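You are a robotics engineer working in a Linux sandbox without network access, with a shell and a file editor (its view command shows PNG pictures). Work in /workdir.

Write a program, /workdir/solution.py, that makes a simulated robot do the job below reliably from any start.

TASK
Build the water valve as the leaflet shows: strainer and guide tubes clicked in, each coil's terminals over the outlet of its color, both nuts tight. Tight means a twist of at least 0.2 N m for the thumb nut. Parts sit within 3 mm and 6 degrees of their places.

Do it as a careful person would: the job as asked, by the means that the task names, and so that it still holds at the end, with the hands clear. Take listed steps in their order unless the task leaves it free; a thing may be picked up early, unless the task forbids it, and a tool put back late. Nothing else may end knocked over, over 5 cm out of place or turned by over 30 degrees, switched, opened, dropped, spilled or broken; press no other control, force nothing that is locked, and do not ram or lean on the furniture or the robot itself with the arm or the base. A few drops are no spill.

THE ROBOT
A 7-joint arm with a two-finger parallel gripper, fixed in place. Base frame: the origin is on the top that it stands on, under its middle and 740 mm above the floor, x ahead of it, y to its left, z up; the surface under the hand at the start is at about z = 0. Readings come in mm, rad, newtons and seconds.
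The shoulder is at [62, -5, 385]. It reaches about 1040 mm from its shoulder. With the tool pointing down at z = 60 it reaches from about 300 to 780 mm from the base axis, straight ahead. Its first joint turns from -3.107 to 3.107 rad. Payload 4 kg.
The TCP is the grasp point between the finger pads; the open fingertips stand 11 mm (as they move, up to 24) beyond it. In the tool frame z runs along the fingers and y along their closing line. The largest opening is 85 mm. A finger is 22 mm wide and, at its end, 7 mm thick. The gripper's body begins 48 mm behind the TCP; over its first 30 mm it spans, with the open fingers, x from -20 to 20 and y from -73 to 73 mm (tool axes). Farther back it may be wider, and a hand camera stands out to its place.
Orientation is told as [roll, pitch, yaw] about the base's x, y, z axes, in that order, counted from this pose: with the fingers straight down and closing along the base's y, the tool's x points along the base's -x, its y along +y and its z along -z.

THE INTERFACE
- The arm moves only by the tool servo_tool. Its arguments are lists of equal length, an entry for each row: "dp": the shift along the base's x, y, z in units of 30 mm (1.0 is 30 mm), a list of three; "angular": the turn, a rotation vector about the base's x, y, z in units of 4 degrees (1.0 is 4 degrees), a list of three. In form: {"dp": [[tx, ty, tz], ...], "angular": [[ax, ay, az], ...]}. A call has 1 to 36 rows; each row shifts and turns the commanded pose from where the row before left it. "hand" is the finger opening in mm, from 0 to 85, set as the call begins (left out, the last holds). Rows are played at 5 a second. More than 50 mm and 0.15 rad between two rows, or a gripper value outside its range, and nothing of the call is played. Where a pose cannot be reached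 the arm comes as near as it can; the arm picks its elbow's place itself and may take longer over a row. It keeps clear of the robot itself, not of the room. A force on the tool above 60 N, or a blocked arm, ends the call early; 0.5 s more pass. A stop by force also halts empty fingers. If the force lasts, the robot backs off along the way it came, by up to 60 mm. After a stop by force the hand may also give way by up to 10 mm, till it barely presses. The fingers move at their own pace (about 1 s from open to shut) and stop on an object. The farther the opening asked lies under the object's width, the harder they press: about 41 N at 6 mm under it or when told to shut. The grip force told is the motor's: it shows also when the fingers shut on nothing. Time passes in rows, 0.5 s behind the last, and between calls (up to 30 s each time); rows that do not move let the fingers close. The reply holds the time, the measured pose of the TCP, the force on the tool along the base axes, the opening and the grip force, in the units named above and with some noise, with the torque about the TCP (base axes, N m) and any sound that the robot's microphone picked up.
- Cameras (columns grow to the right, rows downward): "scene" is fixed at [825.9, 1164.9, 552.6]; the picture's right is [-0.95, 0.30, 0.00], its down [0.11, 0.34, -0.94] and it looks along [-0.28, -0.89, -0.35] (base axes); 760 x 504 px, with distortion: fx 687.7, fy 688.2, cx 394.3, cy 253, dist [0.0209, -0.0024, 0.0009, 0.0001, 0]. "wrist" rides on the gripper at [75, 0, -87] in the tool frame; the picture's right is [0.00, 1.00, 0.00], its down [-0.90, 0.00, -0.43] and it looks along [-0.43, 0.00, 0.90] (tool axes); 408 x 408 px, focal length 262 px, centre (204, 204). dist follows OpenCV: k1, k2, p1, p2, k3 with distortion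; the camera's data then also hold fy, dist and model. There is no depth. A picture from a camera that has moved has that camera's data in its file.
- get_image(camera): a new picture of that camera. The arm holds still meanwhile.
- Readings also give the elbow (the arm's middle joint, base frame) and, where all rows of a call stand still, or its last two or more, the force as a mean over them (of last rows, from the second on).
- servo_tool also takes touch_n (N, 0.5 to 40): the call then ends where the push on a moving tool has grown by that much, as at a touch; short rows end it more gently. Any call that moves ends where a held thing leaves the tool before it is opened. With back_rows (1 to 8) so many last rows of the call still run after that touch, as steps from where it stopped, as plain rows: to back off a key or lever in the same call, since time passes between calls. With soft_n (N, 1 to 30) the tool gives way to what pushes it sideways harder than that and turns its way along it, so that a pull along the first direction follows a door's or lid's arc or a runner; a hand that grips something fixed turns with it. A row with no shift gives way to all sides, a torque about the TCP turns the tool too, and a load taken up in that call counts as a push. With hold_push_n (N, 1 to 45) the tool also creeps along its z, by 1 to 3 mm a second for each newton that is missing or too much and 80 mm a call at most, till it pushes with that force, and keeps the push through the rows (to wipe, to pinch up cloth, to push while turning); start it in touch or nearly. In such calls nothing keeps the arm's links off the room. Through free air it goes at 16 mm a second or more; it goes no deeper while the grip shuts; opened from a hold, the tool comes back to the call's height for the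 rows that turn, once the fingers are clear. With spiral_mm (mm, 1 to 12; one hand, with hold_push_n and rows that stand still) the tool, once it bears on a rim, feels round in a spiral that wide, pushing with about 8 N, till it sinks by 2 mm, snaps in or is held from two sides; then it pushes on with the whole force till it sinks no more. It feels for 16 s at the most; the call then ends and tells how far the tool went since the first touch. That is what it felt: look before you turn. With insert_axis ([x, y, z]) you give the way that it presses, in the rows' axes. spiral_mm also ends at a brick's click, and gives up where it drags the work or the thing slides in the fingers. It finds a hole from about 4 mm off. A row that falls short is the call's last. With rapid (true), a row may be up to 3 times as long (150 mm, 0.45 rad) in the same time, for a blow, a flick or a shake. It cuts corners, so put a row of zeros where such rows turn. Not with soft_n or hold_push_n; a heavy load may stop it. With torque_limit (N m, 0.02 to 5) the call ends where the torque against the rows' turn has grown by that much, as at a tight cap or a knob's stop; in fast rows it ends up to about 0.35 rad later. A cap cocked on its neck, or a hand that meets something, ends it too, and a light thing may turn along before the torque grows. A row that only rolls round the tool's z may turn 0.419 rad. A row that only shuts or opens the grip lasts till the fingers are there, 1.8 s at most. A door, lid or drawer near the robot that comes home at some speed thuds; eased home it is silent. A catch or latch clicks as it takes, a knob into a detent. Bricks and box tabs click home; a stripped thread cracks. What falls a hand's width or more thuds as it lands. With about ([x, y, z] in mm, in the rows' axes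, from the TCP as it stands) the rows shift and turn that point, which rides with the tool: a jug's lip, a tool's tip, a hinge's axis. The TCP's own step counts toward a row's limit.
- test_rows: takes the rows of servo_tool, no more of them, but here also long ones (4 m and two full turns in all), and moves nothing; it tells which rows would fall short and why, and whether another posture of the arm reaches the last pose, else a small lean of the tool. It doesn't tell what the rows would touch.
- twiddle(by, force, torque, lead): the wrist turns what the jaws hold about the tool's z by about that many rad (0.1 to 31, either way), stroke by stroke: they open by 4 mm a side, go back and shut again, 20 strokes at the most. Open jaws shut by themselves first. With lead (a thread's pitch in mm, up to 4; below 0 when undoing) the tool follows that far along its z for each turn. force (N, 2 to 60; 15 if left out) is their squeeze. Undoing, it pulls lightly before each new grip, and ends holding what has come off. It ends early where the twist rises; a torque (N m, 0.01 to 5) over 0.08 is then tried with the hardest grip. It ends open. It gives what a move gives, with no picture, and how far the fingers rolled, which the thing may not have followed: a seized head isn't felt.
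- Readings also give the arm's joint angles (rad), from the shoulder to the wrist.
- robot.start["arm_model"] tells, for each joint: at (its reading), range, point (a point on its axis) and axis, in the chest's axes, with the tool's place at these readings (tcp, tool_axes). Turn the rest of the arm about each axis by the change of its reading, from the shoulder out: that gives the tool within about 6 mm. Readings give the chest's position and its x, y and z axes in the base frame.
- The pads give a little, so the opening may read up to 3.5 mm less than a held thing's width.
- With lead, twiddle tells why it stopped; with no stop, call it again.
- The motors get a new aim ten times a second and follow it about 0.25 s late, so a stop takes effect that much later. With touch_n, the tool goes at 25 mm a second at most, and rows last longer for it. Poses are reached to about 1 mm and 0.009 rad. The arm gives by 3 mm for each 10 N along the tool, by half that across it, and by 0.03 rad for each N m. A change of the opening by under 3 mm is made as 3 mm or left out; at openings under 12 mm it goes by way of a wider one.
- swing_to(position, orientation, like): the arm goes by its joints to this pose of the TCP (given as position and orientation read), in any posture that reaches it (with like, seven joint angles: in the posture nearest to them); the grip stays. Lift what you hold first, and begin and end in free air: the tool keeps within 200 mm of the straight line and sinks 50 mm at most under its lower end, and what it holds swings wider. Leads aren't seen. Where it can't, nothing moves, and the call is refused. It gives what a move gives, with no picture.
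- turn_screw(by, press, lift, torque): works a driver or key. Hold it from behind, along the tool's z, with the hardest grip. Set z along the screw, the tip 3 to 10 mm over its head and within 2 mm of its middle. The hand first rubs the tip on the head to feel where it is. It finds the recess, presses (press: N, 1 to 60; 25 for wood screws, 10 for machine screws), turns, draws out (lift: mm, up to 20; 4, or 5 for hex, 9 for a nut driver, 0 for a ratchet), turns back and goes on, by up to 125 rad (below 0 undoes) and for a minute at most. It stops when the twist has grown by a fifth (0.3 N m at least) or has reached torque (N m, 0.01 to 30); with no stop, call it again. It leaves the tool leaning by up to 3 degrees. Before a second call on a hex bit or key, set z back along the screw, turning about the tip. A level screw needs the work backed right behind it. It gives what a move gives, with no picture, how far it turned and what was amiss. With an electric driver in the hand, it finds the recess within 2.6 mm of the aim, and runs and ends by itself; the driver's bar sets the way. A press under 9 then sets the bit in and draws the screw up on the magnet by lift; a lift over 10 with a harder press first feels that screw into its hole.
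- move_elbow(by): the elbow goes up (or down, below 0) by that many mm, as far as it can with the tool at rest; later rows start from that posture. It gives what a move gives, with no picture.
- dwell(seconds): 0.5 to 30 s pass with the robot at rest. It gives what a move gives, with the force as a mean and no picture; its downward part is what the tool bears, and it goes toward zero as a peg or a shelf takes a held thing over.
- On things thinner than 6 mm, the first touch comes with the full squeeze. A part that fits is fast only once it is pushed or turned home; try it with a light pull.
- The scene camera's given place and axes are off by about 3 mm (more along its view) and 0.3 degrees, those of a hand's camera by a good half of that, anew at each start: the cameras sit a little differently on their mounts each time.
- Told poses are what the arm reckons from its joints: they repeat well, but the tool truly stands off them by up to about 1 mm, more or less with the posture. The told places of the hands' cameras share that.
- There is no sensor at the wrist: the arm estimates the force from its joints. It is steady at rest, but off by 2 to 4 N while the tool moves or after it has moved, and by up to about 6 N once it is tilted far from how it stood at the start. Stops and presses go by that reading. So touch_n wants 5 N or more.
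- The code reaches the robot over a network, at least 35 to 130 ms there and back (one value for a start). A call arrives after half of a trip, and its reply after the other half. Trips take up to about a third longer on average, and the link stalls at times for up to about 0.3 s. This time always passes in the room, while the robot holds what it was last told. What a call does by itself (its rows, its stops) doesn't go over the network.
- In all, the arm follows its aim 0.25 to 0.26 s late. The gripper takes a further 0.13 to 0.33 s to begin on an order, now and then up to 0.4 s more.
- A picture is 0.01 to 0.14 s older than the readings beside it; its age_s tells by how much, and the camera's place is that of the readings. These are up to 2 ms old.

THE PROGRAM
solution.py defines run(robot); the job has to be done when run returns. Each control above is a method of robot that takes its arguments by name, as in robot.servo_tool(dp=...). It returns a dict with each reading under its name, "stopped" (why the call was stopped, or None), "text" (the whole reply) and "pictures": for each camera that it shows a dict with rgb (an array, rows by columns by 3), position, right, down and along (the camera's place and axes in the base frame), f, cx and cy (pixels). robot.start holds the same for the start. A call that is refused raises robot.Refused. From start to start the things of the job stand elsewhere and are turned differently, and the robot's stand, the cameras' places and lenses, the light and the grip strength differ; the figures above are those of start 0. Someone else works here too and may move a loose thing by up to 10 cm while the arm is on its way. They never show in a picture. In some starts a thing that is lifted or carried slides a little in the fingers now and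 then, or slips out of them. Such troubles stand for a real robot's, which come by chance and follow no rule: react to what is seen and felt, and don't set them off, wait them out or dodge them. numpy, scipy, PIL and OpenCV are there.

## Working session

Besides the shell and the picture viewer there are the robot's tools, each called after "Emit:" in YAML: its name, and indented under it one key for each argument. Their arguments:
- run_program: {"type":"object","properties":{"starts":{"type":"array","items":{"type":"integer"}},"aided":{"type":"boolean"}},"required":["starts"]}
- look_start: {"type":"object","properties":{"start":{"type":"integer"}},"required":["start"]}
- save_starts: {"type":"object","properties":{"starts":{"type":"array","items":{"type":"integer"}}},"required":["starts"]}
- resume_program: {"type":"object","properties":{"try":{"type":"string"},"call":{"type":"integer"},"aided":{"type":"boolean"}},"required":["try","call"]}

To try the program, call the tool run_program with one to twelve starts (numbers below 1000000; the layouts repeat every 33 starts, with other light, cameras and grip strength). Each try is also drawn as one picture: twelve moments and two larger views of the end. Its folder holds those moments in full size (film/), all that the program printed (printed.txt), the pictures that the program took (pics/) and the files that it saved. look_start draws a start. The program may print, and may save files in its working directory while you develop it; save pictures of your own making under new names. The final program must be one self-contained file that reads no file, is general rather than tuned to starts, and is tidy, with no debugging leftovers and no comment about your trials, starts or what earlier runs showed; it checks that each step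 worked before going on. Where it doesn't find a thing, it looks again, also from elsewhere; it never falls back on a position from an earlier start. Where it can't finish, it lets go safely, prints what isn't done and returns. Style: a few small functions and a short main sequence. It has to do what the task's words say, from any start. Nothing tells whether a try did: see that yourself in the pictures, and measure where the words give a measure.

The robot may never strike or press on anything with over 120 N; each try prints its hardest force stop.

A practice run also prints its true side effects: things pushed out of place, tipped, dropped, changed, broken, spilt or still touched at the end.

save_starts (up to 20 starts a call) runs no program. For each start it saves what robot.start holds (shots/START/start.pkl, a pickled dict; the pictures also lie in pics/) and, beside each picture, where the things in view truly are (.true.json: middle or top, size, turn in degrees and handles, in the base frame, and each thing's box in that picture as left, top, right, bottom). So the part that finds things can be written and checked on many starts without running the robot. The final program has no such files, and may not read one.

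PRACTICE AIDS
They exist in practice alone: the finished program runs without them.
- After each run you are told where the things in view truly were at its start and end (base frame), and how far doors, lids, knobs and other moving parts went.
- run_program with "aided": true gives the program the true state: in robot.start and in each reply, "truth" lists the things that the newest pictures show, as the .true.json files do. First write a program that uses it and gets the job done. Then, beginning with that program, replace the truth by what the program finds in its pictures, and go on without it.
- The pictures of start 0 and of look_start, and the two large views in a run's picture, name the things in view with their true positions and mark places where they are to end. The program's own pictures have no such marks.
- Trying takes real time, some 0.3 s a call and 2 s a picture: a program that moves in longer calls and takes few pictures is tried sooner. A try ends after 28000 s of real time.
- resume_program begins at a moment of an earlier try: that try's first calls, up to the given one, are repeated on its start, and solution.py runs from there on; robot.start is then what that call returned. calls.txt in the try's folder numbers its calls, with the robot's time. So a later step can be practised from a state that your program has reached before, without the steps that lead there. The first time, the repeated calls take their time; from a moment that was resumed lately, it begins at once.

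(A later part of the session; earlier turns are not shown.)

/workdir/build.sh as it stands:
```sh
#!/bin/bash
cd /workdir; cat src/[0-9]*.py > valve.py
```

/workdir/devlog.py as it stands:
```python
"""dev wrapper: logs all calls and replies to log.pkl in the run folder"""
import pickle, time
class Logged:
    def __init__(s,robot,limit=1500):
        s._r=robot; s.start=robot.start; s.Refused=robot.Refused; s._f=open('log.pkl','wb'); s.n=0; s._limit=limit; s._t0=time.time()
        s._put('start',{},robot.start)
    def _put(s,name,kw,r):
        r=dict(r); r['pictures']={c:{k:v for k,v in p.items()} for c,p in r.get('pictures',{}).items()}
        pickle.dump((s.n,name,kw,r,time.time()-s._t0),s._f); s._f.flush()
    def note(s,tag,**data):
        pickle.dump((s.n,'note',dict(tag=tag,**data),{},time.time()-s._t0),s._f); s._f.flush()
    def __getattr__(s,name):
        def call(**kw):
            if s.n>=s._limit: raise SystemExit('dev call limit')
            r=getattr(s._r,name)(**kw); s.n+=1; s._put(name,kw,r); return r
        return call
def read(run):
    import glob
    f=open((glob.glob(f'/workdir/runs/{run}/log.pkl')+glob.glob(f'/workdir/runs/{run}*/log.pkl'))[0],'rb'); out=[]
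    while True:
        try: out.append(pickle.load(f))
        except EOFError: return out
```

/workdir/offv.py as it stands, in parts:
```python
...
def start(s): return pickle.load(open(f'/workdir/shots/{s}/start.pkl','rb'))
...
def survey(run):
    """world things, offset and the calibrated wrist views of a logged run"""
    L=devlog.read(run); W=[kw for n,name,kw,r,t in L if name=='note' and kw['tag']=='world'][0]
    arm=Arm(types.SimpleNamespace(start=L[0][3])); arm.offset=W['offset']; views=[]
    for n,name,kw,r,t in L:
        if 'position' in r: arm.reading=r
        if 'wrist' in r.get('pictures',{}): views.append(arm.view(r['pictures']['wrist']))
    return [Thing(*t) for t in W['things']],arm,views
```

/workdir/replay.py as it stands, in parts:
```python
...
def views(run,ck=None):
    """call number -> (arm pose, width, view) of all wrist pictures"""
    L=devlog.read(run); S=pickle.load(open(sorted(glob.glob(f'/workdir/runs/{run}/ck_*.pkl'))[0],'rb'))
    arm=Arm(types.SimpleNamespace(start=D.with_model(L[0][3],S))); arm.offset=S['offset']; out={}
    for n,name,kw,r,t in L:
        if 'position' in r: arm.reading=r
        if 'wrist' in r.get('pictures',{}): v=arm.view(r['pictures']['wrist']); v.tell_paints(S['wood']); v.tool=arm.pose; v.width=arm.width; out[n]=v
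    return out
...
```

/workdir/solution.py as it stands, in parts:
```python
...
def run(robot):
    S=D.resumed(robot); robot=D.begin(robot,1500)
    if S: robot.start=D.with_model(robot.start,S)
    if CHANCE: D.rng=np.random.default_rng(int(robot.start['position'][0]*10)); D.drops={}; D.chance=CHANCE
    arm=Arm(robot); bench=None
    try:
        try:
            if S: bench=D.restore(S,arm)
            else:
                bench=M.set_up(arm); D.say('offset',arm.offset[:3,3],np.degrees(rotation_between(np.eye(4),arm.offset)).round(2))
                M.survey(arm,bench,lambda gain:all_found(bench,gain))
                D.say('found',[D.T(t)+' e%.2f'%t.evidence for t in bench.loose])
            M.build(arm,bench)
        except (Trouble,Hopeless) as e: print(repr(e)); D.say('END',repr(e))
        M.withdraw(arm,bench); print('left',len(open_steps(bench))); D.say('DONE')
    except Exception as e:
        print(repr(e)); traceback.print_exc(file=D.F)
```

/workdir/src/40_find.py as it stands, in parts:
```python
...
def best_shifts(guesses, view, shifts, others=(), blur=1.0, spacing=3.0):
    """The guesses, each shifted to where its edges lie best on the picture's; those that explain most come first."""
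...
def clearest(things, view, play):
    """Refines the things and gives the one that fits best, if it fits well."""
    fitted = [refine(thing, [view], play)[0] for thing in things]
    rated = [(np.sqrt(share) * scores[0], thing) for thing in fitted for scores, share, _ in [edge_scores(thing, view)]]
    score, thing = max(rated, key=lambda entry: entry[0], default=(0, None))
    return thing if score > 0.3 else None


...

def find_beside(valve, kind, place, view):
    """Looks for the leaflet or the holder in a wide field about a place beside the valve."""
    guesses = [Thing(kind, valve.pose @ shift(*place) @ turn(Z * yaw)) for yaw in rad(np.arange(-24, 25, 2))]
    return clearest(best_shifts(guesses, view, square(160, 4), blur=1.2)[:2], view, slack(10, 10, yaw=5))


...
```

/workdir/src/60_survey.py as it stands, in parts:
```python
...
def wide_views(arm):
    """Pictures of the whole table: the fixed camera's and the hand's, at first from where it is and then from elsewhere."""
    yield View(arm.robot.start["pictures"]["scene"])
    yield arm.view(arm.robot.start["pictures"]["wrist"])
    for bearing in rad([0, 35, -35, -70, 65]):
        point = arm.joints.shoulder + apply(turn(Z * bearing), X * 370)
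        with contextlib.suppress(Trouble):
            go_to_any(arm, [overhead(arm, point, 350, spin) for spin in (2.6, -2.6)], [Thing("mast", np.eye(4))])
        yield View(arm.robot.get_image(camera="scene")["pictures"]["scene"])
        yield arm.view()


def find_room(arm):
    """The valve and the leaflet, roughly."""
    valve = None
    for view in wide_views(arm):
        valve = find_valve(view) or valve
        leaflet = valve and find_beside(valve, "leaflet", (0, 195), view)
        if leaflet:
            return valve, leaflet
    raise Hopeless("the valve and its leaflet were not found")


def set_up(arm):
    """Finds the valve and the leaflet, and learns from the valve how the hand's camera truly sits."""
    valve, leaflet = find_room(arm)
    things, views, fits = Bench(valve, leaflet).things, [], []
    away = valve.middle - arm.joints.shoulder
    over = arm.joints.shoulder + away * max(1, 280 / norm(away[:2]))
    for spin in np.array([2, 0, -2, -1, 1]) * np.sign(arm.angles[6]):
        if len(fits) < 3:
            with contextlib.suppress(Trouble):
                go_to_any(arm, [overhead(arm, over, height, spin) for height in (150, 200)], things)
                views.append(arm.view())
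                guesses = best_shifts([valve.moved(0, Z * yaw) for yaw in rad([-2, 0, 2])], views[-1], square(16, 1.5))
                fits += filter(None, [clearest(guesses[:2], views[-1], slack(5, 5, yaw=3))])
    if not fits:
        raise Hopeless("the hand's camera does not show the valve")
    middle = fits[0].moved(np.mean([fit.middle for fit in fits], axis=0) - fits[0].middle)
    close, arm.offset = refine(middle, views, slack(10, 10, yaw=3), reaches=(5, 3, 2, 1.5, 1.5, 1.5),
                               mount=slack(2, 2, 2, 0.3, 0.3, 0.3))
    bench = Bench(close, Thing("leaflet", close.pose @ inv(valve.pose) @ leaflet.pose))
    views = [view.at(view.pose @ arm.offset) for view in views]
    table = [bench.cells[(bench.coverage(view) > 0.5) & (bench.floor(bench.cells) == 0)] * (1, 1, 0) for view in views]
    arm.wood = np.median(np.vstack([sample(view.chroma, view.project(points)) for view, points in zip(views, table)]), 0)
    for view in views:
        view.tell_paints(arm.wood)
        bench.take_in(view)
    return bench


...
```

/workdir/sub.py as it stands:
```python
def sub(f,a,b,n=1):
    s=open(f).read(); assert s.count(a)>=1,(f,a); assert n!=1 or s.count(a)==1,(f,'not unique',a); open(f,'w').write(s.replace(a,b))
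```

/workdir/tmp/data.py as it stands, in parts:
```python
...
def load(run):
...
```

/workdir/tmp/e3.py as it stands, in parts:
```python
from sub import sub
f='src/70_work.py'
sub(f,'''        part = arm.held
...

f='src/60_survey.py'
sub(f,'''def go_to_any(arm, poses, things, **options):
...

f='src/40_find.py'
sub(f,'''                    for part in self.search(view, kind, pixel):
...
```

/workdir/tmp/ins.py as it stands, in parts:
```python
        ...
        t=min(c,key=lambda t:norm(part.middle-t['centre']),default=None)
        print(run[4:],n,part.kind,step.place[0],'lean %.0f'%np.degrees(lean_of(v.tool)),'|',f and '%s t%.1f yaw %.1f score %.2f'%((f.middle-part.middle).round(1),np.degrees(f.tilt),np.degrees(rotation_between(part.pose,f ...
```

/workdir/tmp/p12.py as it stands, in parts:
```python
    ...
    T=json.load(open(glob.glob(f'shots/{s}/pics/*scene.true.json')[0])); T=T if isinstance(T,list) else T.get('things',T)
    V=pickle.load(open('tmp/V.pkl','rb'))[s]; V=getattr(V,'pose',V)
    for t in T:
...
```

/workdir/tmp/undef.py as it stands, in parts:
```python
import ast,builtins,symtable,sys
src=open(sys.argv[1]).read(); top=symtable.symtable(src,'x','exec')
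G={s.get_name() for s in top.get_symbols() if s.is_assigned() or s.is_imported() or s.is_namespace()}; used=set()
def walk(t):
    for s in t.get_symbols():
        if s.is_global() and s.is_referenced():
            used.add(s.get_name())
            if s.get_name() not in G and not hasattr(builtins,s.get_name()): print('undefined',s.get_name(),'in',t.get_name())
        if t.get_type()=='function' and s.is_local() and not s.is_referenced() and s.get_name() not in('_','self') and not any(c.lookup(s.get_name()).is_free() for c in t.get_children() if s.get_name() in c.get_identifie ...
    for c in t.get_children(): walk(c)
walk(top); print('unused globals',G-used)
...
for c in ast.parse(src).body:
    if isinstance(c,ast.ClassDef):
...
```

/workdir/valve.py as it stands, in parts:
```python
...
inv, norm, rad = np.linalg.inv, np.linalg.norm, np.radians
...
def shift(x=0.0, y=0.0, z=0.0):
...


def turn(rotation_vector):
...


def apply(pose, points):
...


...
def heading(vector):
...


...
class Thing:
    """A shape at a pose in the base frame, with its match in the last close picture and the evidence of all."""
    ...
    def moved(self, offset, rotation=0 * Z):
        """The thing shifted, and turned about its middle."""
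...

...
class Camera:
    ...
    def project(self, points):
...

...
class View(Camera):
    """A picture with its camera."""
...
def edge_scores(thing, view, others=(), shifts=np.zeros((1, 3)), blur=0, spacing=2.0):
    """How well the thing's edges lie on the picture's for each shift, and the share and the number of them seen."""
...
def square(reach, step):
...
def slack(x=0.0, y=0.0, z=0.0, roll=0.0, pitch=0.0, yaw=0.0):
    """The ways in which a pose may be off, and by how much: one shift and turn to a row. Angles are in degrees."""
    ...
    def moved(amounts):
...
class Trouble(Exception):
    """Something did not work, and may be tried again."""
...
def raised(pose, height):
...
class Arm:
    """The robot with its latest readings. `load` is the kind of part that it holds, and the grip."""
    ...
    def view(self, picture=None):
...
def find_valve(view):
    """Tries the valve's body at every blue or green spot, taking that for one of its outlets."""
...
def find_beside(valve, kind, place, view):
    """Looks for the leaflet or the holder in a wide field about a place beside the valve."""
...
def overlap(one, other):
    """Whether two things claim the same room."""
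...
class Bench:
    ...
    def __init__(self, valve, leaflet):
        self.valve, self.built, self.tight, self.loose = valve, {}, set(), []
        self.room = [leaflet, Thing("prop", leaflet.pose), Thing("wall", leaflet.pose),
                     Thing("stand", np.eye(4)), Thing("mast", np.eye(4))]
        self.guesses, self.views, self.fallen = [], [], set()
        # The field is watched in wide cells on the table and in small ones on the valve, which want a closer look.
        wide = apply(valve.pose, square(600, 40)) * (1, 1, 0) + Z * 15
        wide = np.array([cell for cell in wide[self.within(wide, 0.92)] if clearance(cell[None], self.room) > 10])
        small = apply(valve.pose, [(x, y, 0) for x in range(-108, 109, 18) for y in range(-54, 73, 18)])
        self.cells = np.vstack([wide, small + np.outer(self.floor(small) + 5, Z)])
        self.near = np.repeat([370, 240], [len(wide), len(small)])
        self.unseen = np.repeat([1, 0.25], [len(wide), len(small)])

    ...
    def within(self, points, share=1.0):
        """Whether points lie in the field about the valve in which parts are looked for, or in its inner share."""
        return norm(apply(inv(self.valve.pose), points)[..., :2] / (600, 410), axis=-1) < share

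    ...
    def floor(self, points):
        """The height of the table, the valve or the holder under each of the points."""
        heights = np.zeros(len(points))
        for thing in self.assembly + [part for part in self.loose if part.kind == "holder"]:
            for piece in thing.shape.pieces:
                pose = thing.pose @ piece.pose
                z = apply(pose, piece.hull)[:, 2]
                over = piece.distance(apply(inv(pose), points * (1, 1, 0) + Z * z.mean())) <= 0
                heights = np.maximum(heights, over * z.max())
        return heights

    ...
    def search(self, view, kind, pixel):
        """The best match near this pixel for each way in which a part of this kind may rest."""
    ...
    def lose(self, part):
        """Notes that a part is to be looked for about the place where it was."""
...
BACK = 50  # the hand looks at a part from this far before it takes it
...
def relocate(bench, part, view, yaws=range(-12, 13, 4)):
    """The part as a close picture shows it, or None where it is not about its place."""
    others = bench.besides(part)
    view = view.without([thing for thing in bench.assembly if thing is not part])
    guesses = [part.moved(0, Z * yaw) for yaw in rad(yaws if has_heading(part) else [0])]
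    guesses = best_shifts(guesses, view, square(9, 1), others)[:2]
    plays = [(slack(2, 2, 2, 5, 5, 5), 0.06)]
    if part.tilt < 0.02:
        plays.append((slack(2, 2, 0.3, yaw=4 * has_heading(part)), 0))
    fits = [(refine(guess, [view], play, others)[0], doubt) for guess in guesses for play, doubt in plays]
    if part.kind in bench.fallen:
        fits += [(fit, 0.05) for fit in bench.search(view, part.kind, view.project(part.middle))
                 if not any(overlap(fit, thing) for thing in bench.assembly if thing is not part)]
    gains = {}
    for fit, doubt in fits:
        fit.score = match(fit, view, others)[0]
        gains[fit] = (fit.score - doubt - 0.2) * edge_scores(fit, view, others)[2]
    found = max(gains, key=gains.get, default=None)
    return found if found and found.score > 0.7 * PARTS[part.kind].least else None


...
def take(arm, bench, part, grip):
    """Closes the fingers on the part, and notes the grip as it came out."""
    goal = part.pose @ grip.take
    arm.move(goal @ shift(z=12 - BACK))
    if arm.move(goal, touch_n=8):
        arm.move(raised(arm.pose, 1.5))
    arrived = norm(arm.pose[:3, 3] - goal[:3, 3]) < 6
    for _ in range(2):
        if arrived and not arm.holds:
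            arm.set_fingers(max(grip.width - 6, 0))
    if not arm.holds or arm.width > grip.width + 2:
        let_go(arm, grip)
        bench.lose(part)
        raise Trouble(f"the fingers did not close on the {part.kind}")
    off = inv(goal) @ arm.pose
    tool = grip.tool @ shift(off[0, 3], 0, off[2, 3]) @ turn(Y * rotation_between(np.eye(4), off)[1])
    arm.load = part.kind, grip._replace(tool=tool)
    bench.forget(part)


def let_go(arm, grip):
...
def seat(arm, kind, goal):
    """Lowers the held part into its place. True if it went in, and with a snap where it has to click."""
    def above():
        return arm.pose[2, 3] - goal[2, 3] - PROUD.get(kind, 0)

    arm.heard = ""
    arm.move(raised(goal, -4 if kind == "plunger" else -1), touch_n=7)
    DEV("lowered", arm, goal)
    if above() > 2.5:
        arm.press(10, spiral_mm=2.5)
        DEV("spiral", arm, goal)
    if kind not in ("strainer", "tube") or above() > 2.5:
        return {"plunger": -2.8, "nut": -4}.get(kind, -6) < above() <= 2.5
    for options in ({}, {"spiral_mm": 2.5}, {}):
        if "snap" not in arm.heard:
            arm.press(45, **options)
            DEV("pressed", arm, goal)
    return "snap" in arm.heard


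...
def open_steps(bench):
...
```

Emit:
save_starts:
  starts: [140,141,142,143,144,145,146,147,148,149,150,151,152,153,154,155,156,157,158,159]

```text
shots/140: start.pkl, pics/000_scene.true.json, pics/000_wrist.true.json
shots/141: start.pkl, pics/000_scene.true.json, pics/000_wrist.true.json
shots/142: start.pkl, pics/000_scene.true.json, pics/000_wrist.true.json
shots/143: start.pkl, pics/000_scene.true.json, pics/000_wrist.true.json
shots/144: start.pkl, pics/000_scene.true.json, pics/000_wrist.true.json
shots/145: start.pkl, pics/000_scene.true.json, pics/000_wrist.true.json
shots/146: start.pkl, pics/000_scene.true.json, pics/000_wrist.true.json
shots/147: start.pkl, pics/000_scene.true.json, pics/000_wrist.true.json
shots/148: start.pkl, pics/000_scene.true.json, pics/000_wrist.true.json
shots/149: start.pkl, pics/000_scene.true.json, pics/000_wrist.true.json
shots/150: start.pkl, pics/000_scene.true.json, pics/000_wrist.true.json
shots/151: start.pkl, pics/000_scene.true.json, pics/000_wrist.true.json
shots/152: start.pkl, pics/000_scene.true.json, pics/000_wrist.true.json
shots/153: start.pkl, pics/000_scene.true.json, pics/000_wrist.true.json
shots/154: start.pkl, pics/000_scene.true.json, pics/000_wrist.true.json
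shots/155: start.pkl, pics/000_scene.true.json, pics/000_wrist.true.json
shots/156: start.pkl, pics/000_scene.true.json, pics/000_wrist.true.json
shots/157: start.pkl, pics/000_scene.true.json, pics/000_wrist.true.json
shots/158: start.pkl, pics/000_scene.true.json, pics/000_wrist.true.json
shots/159: start.pkl, pics/000_scene.true.json, pics/000_wrist.true.json
```

```bash
cd /workdir; export PYTHONPATH=$PYTHONPATH:tmp; cat > tmp/room.py <<'E'
from offv import *
import sys,time
V=pickle.load(open('tmp/V.pkl','rb'))
for s in map(int,sys.argv[1:]):
    st=start(s); v=View(st['pictures']['scene']); t=time.time(); f=find_valve(v); l=f and find_beside(f,'leaflet',(0,195),v)
    T=V[s%33]
    if f is None: print(s,s%33,'NO VALVE'); continue
    e=inv(T)@f.pose; sc=edge_scores(f,v)
    el=None if l is None else inv(T)@l.pose
    print(s,s%33,'valve err',e[:2,3].round(0),'%.1f'%np.degrees(heading(e[:,0])),'score %.2f'%sc[0][0],'leaflet',el is not None and (el[:2,3].round(0),round(np.degrees(heading(el[:,0])))),'%.0fs'%(time.time()-t),flush=True)
E
(python tmp/room.py $(seq 100 129) > tmp/o1 &  python tmp/room.py $(seq 130 159) > tmp/o2; wait); cat tmp/o1 tmp/o2; cat shots/100/pics/000_scene.true.json | head -c 1500
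```

```text
100 1 valve err [-7.  5.] 0.7 score 0.54 leaflet (array([  5., 205.]), 2) 7s
101 2 valve err [-26. -15.] 0.3 score 0.50 leaflet (array([  1., 174.]), -4) 5s
102 3 valve err [-15.  -7.] 0.4 score 0.52 leaflet (array([-14., 185.]), 0) 8s
103 4 valve err [14. -4.] 0.3 score 0.46 leaflet (array([ 12., 186.]), 1) 6s
104 5 valve err [ -2. -11.] -0.8 score 0.52 leaflet (array([  2., 184.]), 0) 8s
105 6 valve err [-7.  4.] -0.4 score 0.55 leaflet (array([ 23., 202.]), -2) 8s
106 7 valve err [-1. -5.] 0.0 score 0.50 leaflet (array([  9., 191.]), -2) 6s
107 8 valve err [11. 10.] -0.7 score 0.46 leaflet (array([ 15., 210.]), 2) 5s
108 9 valve err [ 0. 10.] 0.1 score 0.50 leaflet (array([  3., 220.]), 3) 5s
109 10 valve err [-7. -3.] 0.2 score 0.58 leaflet (array([-27., 179.]), 1) 6s
110 11 valve err [16.  7.] -0.0 score 0.50 leaflet (array([-18., 200.]), -2) 8s
111 12 valve err [8. 1.] -0.1 score 0.47 leaflet (array([-12., 184.]), 2) 5s
112 13 valve err [ 3. 11.] 0.4 score 0.47 leaflet (array([-36., 203.]), -1) 5s
113 14 valve err [ -4. -10.] 0.1 score 0.57 leaflet (array([  3., 178.]), 3) 7s
114 15 valve err [ -7. -14.] -0.2 score 0.49 leaflet (array([ 52., 162.]), -2) 4s
115 16 valve err [3. 8.] 0.7 score 0.60 leaflet (array([ -1., 200.]), 1) 9s
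116 17 valve err [-8. -7.] -0.1 score 0.51 leaflet (array([-41., 162.]), 4) 6s
117 18 valve err [ 6. -1.] 0.0 score 0.50 leaflet (array([ -7., 187.]), 2) 8s
118 19 valve err [-3.  1.] 0.2 score 0.55 leaflet (array([-14., 188.]), 0) 8s
119 20 valve err [11.  0.] -0.2 score 0.41 leaflet (array([ 13., 195.]), 0) 5s
120 21 valve err [-23.  -2.] 1.0 score 0.46 leaflet (array([-31., 188.]), 0) 3s
121 22 valve err [ 2. -4.] -0.8 score 0.53 leaflet (array([ 14., 219.]), -2) 5s
122 23 valve err [16.  1.] -0.5 score 0.58 leaflet (array([-16., 213.]), -1) 8s
123 24 valve err [-6. -6.] 0.7 score 0.45 leaflet (array([-19., 198.]), 3) 5s
124 25 valve err [-3.  0.] -0.7 score 0.51 leaflet (array([  1., 203.]), -1) 6s
125 26 valve err [ 2. 10.] 0.4 score 0.52 leaflet (array([ 48., 191.]), 0) 4s
126 27 valve err [-4. -8.] 0.1 score 0.42 leaflet (array([-69., 178.]), 3) 6s
127 28 valve err [-12.  -3.] 0.6 score 0.56 leaflet (array([ -3., 200.]), 0) 8s
128 29 valve err [-8. -2.] 0.2 score 0.45 leaflet (array([ 13., 189.]), 4) 6s
129 30 valve err [-22.  -7.] 0.4 score 0.53 leaflet (array([ 53., 184.]), 2) 5s
130 31 valve err [-12. -21.] 0.3 score 0.59 leaflet (array([ -5., 180.]), 1) 7s
131 32 valve err [16.  0.] -0.7 score 0.49 leaflet (array([-26., 192.]), 4) 6s
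132 0 valve err [-29. -21.] 0.8 score 0.56 leaflet (array([-35., 163.]), 2) 6s
133 1 valve err [-12.  -1.] 0.4 score 0.48 leaflet (array([  4., 199.]), 1) 7s
134 2 valve err [-23. -15.] 0.5 score 0.44 leaflet (array([  3., 174.]), -3) 8s
135 3 valve err [-6. -3.] 0.2 score 0.49 leaflet (array([ -4., 190.]), 0) 4s
136 4 valve err [ -1. -17.] 0.6 score 0.50 leaflet (array([  2., 168.]), -1) 6s
137 5 valve err [3. 5.] -0.5 score 0.56 leaflet (array([  5., 201.]), 0) 6s
138 6 valve err [-19.  -0.] 0.6 score 0.48 leaflet (array([ 11., 199.]), -1) 4s
139 7 valve err [ 6. -5.] -0.1 score 0.50 leaflet (array([ 11., 197.]), -2) 6s
140 8 valve err [-17.   2.] 0.3 score 0.48 leaflet (array([ -1., 197.]), 0) 5s
141 9 valve err [-1.  6.] 0.0 score 0.45 leaflet (array([ 10., 214.]), 0) 5s
142 10 valve err [-12.  -6.] 0.3 score 0.46 leaflet (array([-29., 178.]), 1) 6s
143 11 valve err [6. 8.] 0.8 score 0.49 leaflet (array([-28., 203.]), 0) 5s
144 12 valve err [-18.  -3.] 0.6 score 0.51 leaflet (array([-31., 183.]), 4) 6s
145 13 valve err [-1.  4.] 0.4 score 0.55 leaflet (array([-33., 201.]), -3) 6s
146 14 valve err [10.  1.] -0.3 score 0.50 leaflet (array([ 15., 193.]), 3) 5s
147 15 valve err [16. 23.] -0.4 score 0.43 leaflet (array([ 72., 202.]), -3) 5s
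148 16 valve err [-5. -7.] 0.2 score 0.47 leaflet (array([ -8., 179.]), 1) 6s
149 17 valve err [ 2. -0.] -0.0 score 0.50 leaflet (array([-18., 189.]), 3) 7s
150 18 valve err [ 1. -2.] 0.2 score 0.48 leaflet (array([-12., 184.]), 2) 4s
151 19 valve err [-7.  5.] 0.3 score 0.45 leaflet (array([-17., 197.]), 0) 7s
152 20 valve err [29. 11.] -0.4 score 0.37 leaflet (array([ 17., 207.]), 2) 7s
153 21 valve err [-16.   2.] 0.6 score 0.40 leaflet (array([-26., 193.]), 0) 4s
154 22 valve err [ 7. 10.] -0.8 score 0.54 leaflet (array([ -1., 220.]), -1) 7s
155 23 valve err [-2. -5.] -0.4 score 0.58 leaflet (array([-52., 187.]), -2) 8s
156 24 valve err [-2.  7.] 0.2 score 0.56 leaflet (array([ -6., 202.]), 2) 9s
157 25 valve err [-5. -2.] -0.1 score 0.45 leaflet (array([  1., 197.]), 0) 6s
158 26 valve err [36. 21.] -0.4 score 0.42 leaflet (array([ 80., 216.]), 1) 5s
159 27 valve err [-9.  4.] 0.3 score 0.52 leaflet (array([-73., 195.]), 3) 6s
{"time_s": 0.0, "things": [{"name": "diaphragm", "centre": [348.0, 2.0, 8.0], "size": [24.0, 24.0, 15.0], "yaw": 50.0, "tilt": 0, "foot_top_z": [0.0, 15.0], "box": [386, 337, 403, 353]}, {"name": "valve plunger", "centre": [680.0, 40.0, 17.0], "size": [10.0, 10.0, 34.0], "yaw": -8.0, "tilt": 0, "foot_top_z": [0.0, 34.0], "box": [134, 361, 145, 388]}, {"name": "blue coil", "centre": [234.0, -311.0, 14.0], "size": [30.0, 37.0, 28.0], "yaw": 161.0, "tilt": 0, "foot_top_z": [0.0, 28.0], "box": [416, 253, 431, 273]}, {"name": "diaphragm", "centre": [405.0, 237.0, 8.0], "size": [24.0, 24.0, 15.0], "yaw": 47.0, "tilt": 0, "foot_top_z": [0.0, 15.0], "box": [372, 436, 395, 460]}, {"name": "valve plunger", "centre": [377.0, 49.0, 17.0], "size": [10.0, 10.0, 34.0], "yaw": 45.0, "tilt": 0, "foot_top_z": [0.0, 34.0], "box": [376, 343, 384, 369]}, {"name":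 "green coil", "centre": [155.0, -405.0, 14.0], "size": [30.0, 37.0, 28.0], "yaw": -57.0, "tilt": 0, "foot_top_z": [0.0, 28.0], "box": [442, 237, 461, 255]}, {"name": "diaphragm", "centre": [568.0, -72.0, 8.0], "size": [24.0, 24.0, 15.0], "yaw": 43.0, "tilt": 0, "foot_top_z": [0.0, 15.0], "box": [228, 329, 245, 344]}, {"name": "valve plunger", "centre": [368.0, 89.0, 17.0], "size": [10.0, 10.0, 34.0], "yaw": -108.0, "tilt": 0, "foot_top_z": [0.0, 34.0], "box": [389, 355, 396, 383]}, {"name": "brown coil", "centre": [184.0, -26.0, 14.0], "size": [30.0, 37.0, 28.0], "yaw": -150.0, "tilt": 0, "foot_top_z": [0.0, 28.0], "box": [487, 310, 517,
```

```bash
cd /workdir; export PYTHONPATH=$PYTHONPATH:tmp; cat > tmp/fix2.py <<'E'
import sys; sys.path.insert(0,'/workdir')
from sub import sub
sub('src/40_find.py','''def find_beside(valve, kind, place, view):
    """Looks for the leaflet or the holder in a wide field about a place beside the valve."""
    guesses = [Thing(kind, valve.pose @ shift(*place) @ turn(Z * yaw)) for yaw in rad(np.arange(-24, 25, 2))]
    return clearest(best_shifts(guesses, view, square(160, 4), blur=1.2)[:2], view, slack(10, 10, yaw=5))
''','''def find_near(thing, view, reach, step, angle):
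    """Looks for a large thing about a guess of its pose, so many mm and degrees to either side."""
    guesses = [thing.moved(0, Z * yaw) for yaw in rad(np.arange(-angle, angle + 1, 2))]
    return clearest(best_shifts(guesses, view, square(reach, step), blur=1.2)[:2], view, slack(10, 10, yaw=5))
''')
sub('src/60_survey.py','''find_beside(valve, "leaflet", (0, 195), view)''','''find_near(Thing("leaflet", valve.pose @ shift(y=195)), view, 160, 4, 24)''')
sub('src/60_survey.py','''                guesses = best_shifts([valve.moved(0, Z * yaw) for yaw in rad([-2, 0, 2])], views[-1], square(16, 1.5))
                fits += filter(None, [clearest(guesses[:2], views[-1], slack(5, 5, yaw=3))])
''','''                fits += filter(None, [find_near(valve, views[-1], 90, 2, 4)])
''')
E
python tmp/fix2.py; ./build.sh; sed -i "s/find_beside(f,'leaflet',(0,195),v)/find_near(Thing('leaflet',f.pose@shift(y=195)),v,160,4,24)/" tmp/room.py
cat > tmp/t15.py <<'E'
from replay import *
import time
V=pickle.load(open('tmp/V.pkl','rb')); rng=np.random.default_rng(0)
for run in sys.argv[1:]:
    L=devlog.read(run); arm=Arm(types.SimpleNamespace(start=L[0][3])); T=V[int(run.split('start')[1])%33]; k=0; out=[]
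    for n,name,kw,r,t in L:
        if 'position' in r: arm.reading=r
        if n and 'wrist' in r.get('pictures',{}) and name=='get_image':
            v=arm.view(r['pictures']['wrist']); k+=1; t0=time.time()
            f=find_near(Thing('valve',T).moved(np.append(rng.uniform(-55,55,2),0),Z*rad(rng.uniform(-2,2))),v,90,2,4)
            out.append(None if f is None else '%s %.2f/%.2f %.0fs'%((inv(T)@f.pose)[:2,3].round(0),edge_scores(f,v)[0][0],edge_scores(f,v)[1],time.time()-t0))
            if k==3: break
    print(run,out,flush=True)
E
python tmp/t15.py $(cd runs; ls -d 018_*) 017_start9 017_start26 017_start3
```

```text
018_start34 ['[-8.  1.] 0.66/0.99 3s', '[-9. -1.] 0.66/0.98 2s', '[-10.   1.] 0.63/1.00 3s']
018_start35 ['[-22. -16.] 0.68/1.00 2s', '[-25. -13.] 0.66/1.00 2s', '[-21. -13.] 0.60/1.00 3s']
018_start40 ['[ -1. -14.] 0.64/1.00 3s', '[  3. -11.] 0.65/0.96 2s', '[-2. -9.] 0.64/0.97 3s']
018_start42 ['[-5.  5.] 0.69/1.00 3s', '[-6.  1.] 0.68/1.00 3s', '[-9.  3.] 0.64/1.00 3s']
018_start45 []
018_start48 ['[-4. -3.] 0.66/1.00 3s', '[-2. -4.] 0.68/1.00 2s', '[-2. -1.] 0.66/1.00 2s']
018_start54 ['[-11.  -1.] 0.54/0.99 3s', '[-16.  -1.] 0.57/0.99 2s', '[-13.   3.] 0.54/1.00 3s']
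018_start57 ['[-4.  2.] 0.62/1.00 3s', '[-3.  4.] 0.64/1.00 3s', '[-2.  3.] 0.65/1.00 3s']
018_start59 ['[10. 12.] 0.67/1.00 3s', '[12.  9.] 0.64/1.00 2s', '[9. 8.] 0.63/1.00 3s']
018_start61 ['[-4.  2.] 0.63/0.98 3s', '[-4.  4.] 0.70/0.96 2s', '[-1.  3.] 0.69/0.98 2s']
018_start62 ['[-13.  -6.] 0.69/1.00 3s', '[-14.  -6.] 0.67/1.00 3s', '[-14.  -5.] 0.68/1.00 3s']
018_start63 ['[-8.  2.] 0.68/1.00 2s', '[-6. -2.] 0.68/1.00 2s', '[-3.  1.] 0.69/1.00 3s']
017_start9 ['[-7.  8.] 0.66/0.99 3s', '[-2.  3.] 0.63/1.00 2s', '[-8.  0.] 0.63/1.00 3s']
017_start26 ['[10. 10.] 0.68/0.99 3s', '[11. 10.] 0.64/1.00 3s', '[11.  8.] 0.65/0.99 3s']
017_start3 ['[-9. -5.] 0.62/1.00 3s', '[-5. -6.] 0.67/0.98 2s', '[-6. -2.] 0.65/1.00 3s']
```

```bash
cd /workdir; export PYTHONPATH=$PYTHONPATH:tmp; cat > tmp/fix3.py <<'E'
import sys; sys.path.insert(0,'/workdir')
from sub import sub
sub('src/40_find.py','''apply(inv(self.valve.pose), points)[..., :2] / (600, 410), axis=-1) < share''','''apply(inv(self.valve.pose), points)[..., :2] / (560, 390), 4, axis=-1) < share''')
sub('src/40_find.py','''wide[self.within(wide, 0.92)]''','''wide[self.within(wide, 0.94)]''')
sub('src/40_find.py','''        """The height of the table, the valve or the holder under each of the points."""''','''        """The height of the table, the valve or the holder's plate under each of the points."""''')
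sub('src/40_find.py','''            for piece in thing.shape.pieces:
                pose = thing.pose @ piece.pose''','''            for piece in thing.shape.pieces[:1 if thing.kind == "holder" else None]:
                pose = thing.pose @ piece.pose''')
sub('src/60_survey.py','''        fits += [(fit, 0.05) for fit in bench.search(view, part.kind, view.project(part.middle))
                 if not any(overlap(fit, thing) for thing in bench.assembly if thing is not part)]''',
'''        firm = [thing for thing in others if thing in bench.assembly or thing.kind == "holder"]
        fits += [(fit, 0.05) for fit in bench.search(view, part.kind, view.project(part.middle))
                 if not any(overlap(fit, thing) for thing in firm)]''')
sub('src/70_work.py','''        let_go(arm, grip)
        bench.lose(part)
        raise Trouble(f"the fingers did not close''','''        let_go(arm, grip)
        arm.joints.barred.append(goal @ shift(z=-BACK))
        bench.lose(part)
        raise Trouble(f"the fingers did not close''')
sub('src/70_work.py','''raised(goal, -4 if kind == "plunger" else -1)''','''raised(goal, -1.5)''')
sub('src/70_work.py','''return {"plunger": -2.8, "nut": -4}.get(kind, -6) < above() <= 2.5''','''return -4 < above() <= 2.5''')
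sub('solution.py',"print('left',len(open_steps(bench)))","print('left',len(open_steps(bench)) if bench else 99)")
E
python tmp/fix3.py; ./build.sh; python tmp/undef.py valve.py; grep -h "lowered\|spiral" runs/018_*/dev.txt | wc -l; for r in runs/018_*; do awk '/=== STEP/{k=$5} /\] lowered|\] spiral/{print k,$3,$0}' $r/dev.txt; done | sed 's/\[ */[/g' | awk '{print $1,$2,$8}' | tr -d ']' | sort -k1,1 -k2,2 -k3,3n | awk '{k=$1" "$2; a[k]=a[k]" "$3} END{for(k in a) print k,a[k]}' | sort; timeout 500 python tmp/sv.py 018_start34 018_start42 018_start63
```

```text
unused local rims in edges
unused local .0 in genexpr
unused local eye in edges
unused local step in surface
unused local runs in surface
unused local axis in surface
unused local grain in __init__
unused local .0 in genexpr
unused local both in hides
unused local step in outline
unused local .0 in genexpr
unused local .0 in genexpr
unused local .0 in genexpr
unused local .0 in genexpr
unused local .0 in genexpr
unused local .0 in genexpr
unused local .0 in genexpr
unused local .0 in genexpr
unused local .0 in genexpr
unused local .0 in genexpr
unused local .0 in genexpr
unused local view in clearest
unused local play in clearest
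unused local thing in find_near
unused local .0 in genexpr
unused local .0 in genexpr
unused local part in besides
unused local yaws in search
unused local .0 in genexpr
unused local .0 in genexpr
unused local .0 in genexpr
unused local scores in take_in
unused local .0 in genexpr
unused local part in try_seats
unused local part in forget
unused local skin in pinch
unused local .0 in genexpr
unused local holds in grips
unused local .0 in genexpr
unused local .0 in genexpr
unused local start in roomy
unused local .0 in genexpr
unused local .0 in genexpr
unused local .0 in genexpr
unused local .0 in genexpr
unused local .0 in genexpr
unused local .0 in genexpr
unused local .0 in genexpr
unused local top in plan_drag
unused local tips in plan_drag
unused local costs in plan_drag
unused local tool in price
unused local pull in price
unused local .0 in genexpr
unused local point in wide_views
unused local over in set_up
unused local spin in set_up
unused local camera in survey
unused local .0 in genexpr
unused local point in look_down
unused local point in side_views
unused local spin in side_views
unused local firm in relocate
unused local .0 in genexpr
undefined DEV in seat
unused local bench in uncovered
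unused local .0 in genexpr
unused local tool in best_arc
unused local stroke in turn_by_strokes
undefined DEV in turn_by_strokes
undefined DEV in tighten
unused local .0 in genexpr
unused local bench in open_steps
undefined DEV in build
unused local .0 in genexpr
unused globals {'coil_shape', 'run'}
164
blue lowered  -1.4 -0.7 -0.5 -0.5 -0.2 -0.2 0.3 0.8
brown lowered  -0.4 -0.2 -0. 0.1 0.1 0.2 0.5 0.8
diaphragm lowered  -1.3 -1.2 -1.2 -1.1 -1. -0.7 -0.7 -0.6 -0.6 -0.6 -0.5 -0.5 -0.5 -0.5 -0.5 -0.4 -0.3 -0.2 -0.2 -0.2 -0.2 -0.2 -0.2 0. 0.4 0.8 1.1 1.2 1.2
green lowered  -0.5 -0.1 -0.1 -0. 0.4 0.4 0.4 31.
green spiral  -0.1
nut lowered  2.2 3.4 4.3 4.6 5.1 5.1 5.1 5.2 5.3 5.6 5.6 6. 6.3 6.3 6.6 15.2
nut spiral  4.5
plunger lowered  -4.1 -3.9 -3.7 -3.7 -3.6 -3.5 -3.5 -3.5 -3.5 -3.4 -3.4 -3.4 -3.3 -3.3 -3.2 -3.2 -2.9 -2.9 -2.8 -2.7 -2.6 -2.6 -2.5 -2.5 -2.5 -2.5 -2.3 -2.3 -2.3 -2.2 -2.1 -2.1 -2. -2. -2. -1.9 -1.9 -1.7 -1.6 -1.5 -1.5 -0.8 -0.5 -0.5 0.
strainer lowered  2.1 3.6 3.7 3.8 3.9 3.9 4. 4.1 4.1 4.3
tube lowered  -0.2 0.3 0.4 0.5 0.6 0.9 1. 2.1 2.1 2.1 2.2 2.2 2.3 2.4 2.4 2.4 2.4 2.6 2.6 2.9 2.9 3. 3.2 3.2 3.2 19.3
tube spiral  1.4
yoke lowered  -0.9 -0.4 0.1 0.3 0.4 0.6 0.6 0.7
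018_start34 9 views 38s unseen 62.9 ['off blue coil [-1. -5. -0.]']
018_start42 15 views 24s unseen 35.2 ['MISS diaphragm [-412.  287.    8.]']
018_start63 9 views 35s unseen 103.1 ['off green coil [ 2. -5. -0.]', 'off guide tube [-4.  3.  1.]']
```

```bash
cd /workdir; python - <<'E'
from sub import sub
sub('src/70_work.py','return -4 < above() <= 2.5','return -5.5 < above() <= 2.5')
E
./build.sh; cp valve.py old/valve_019.py
```

```text
(no output)
```

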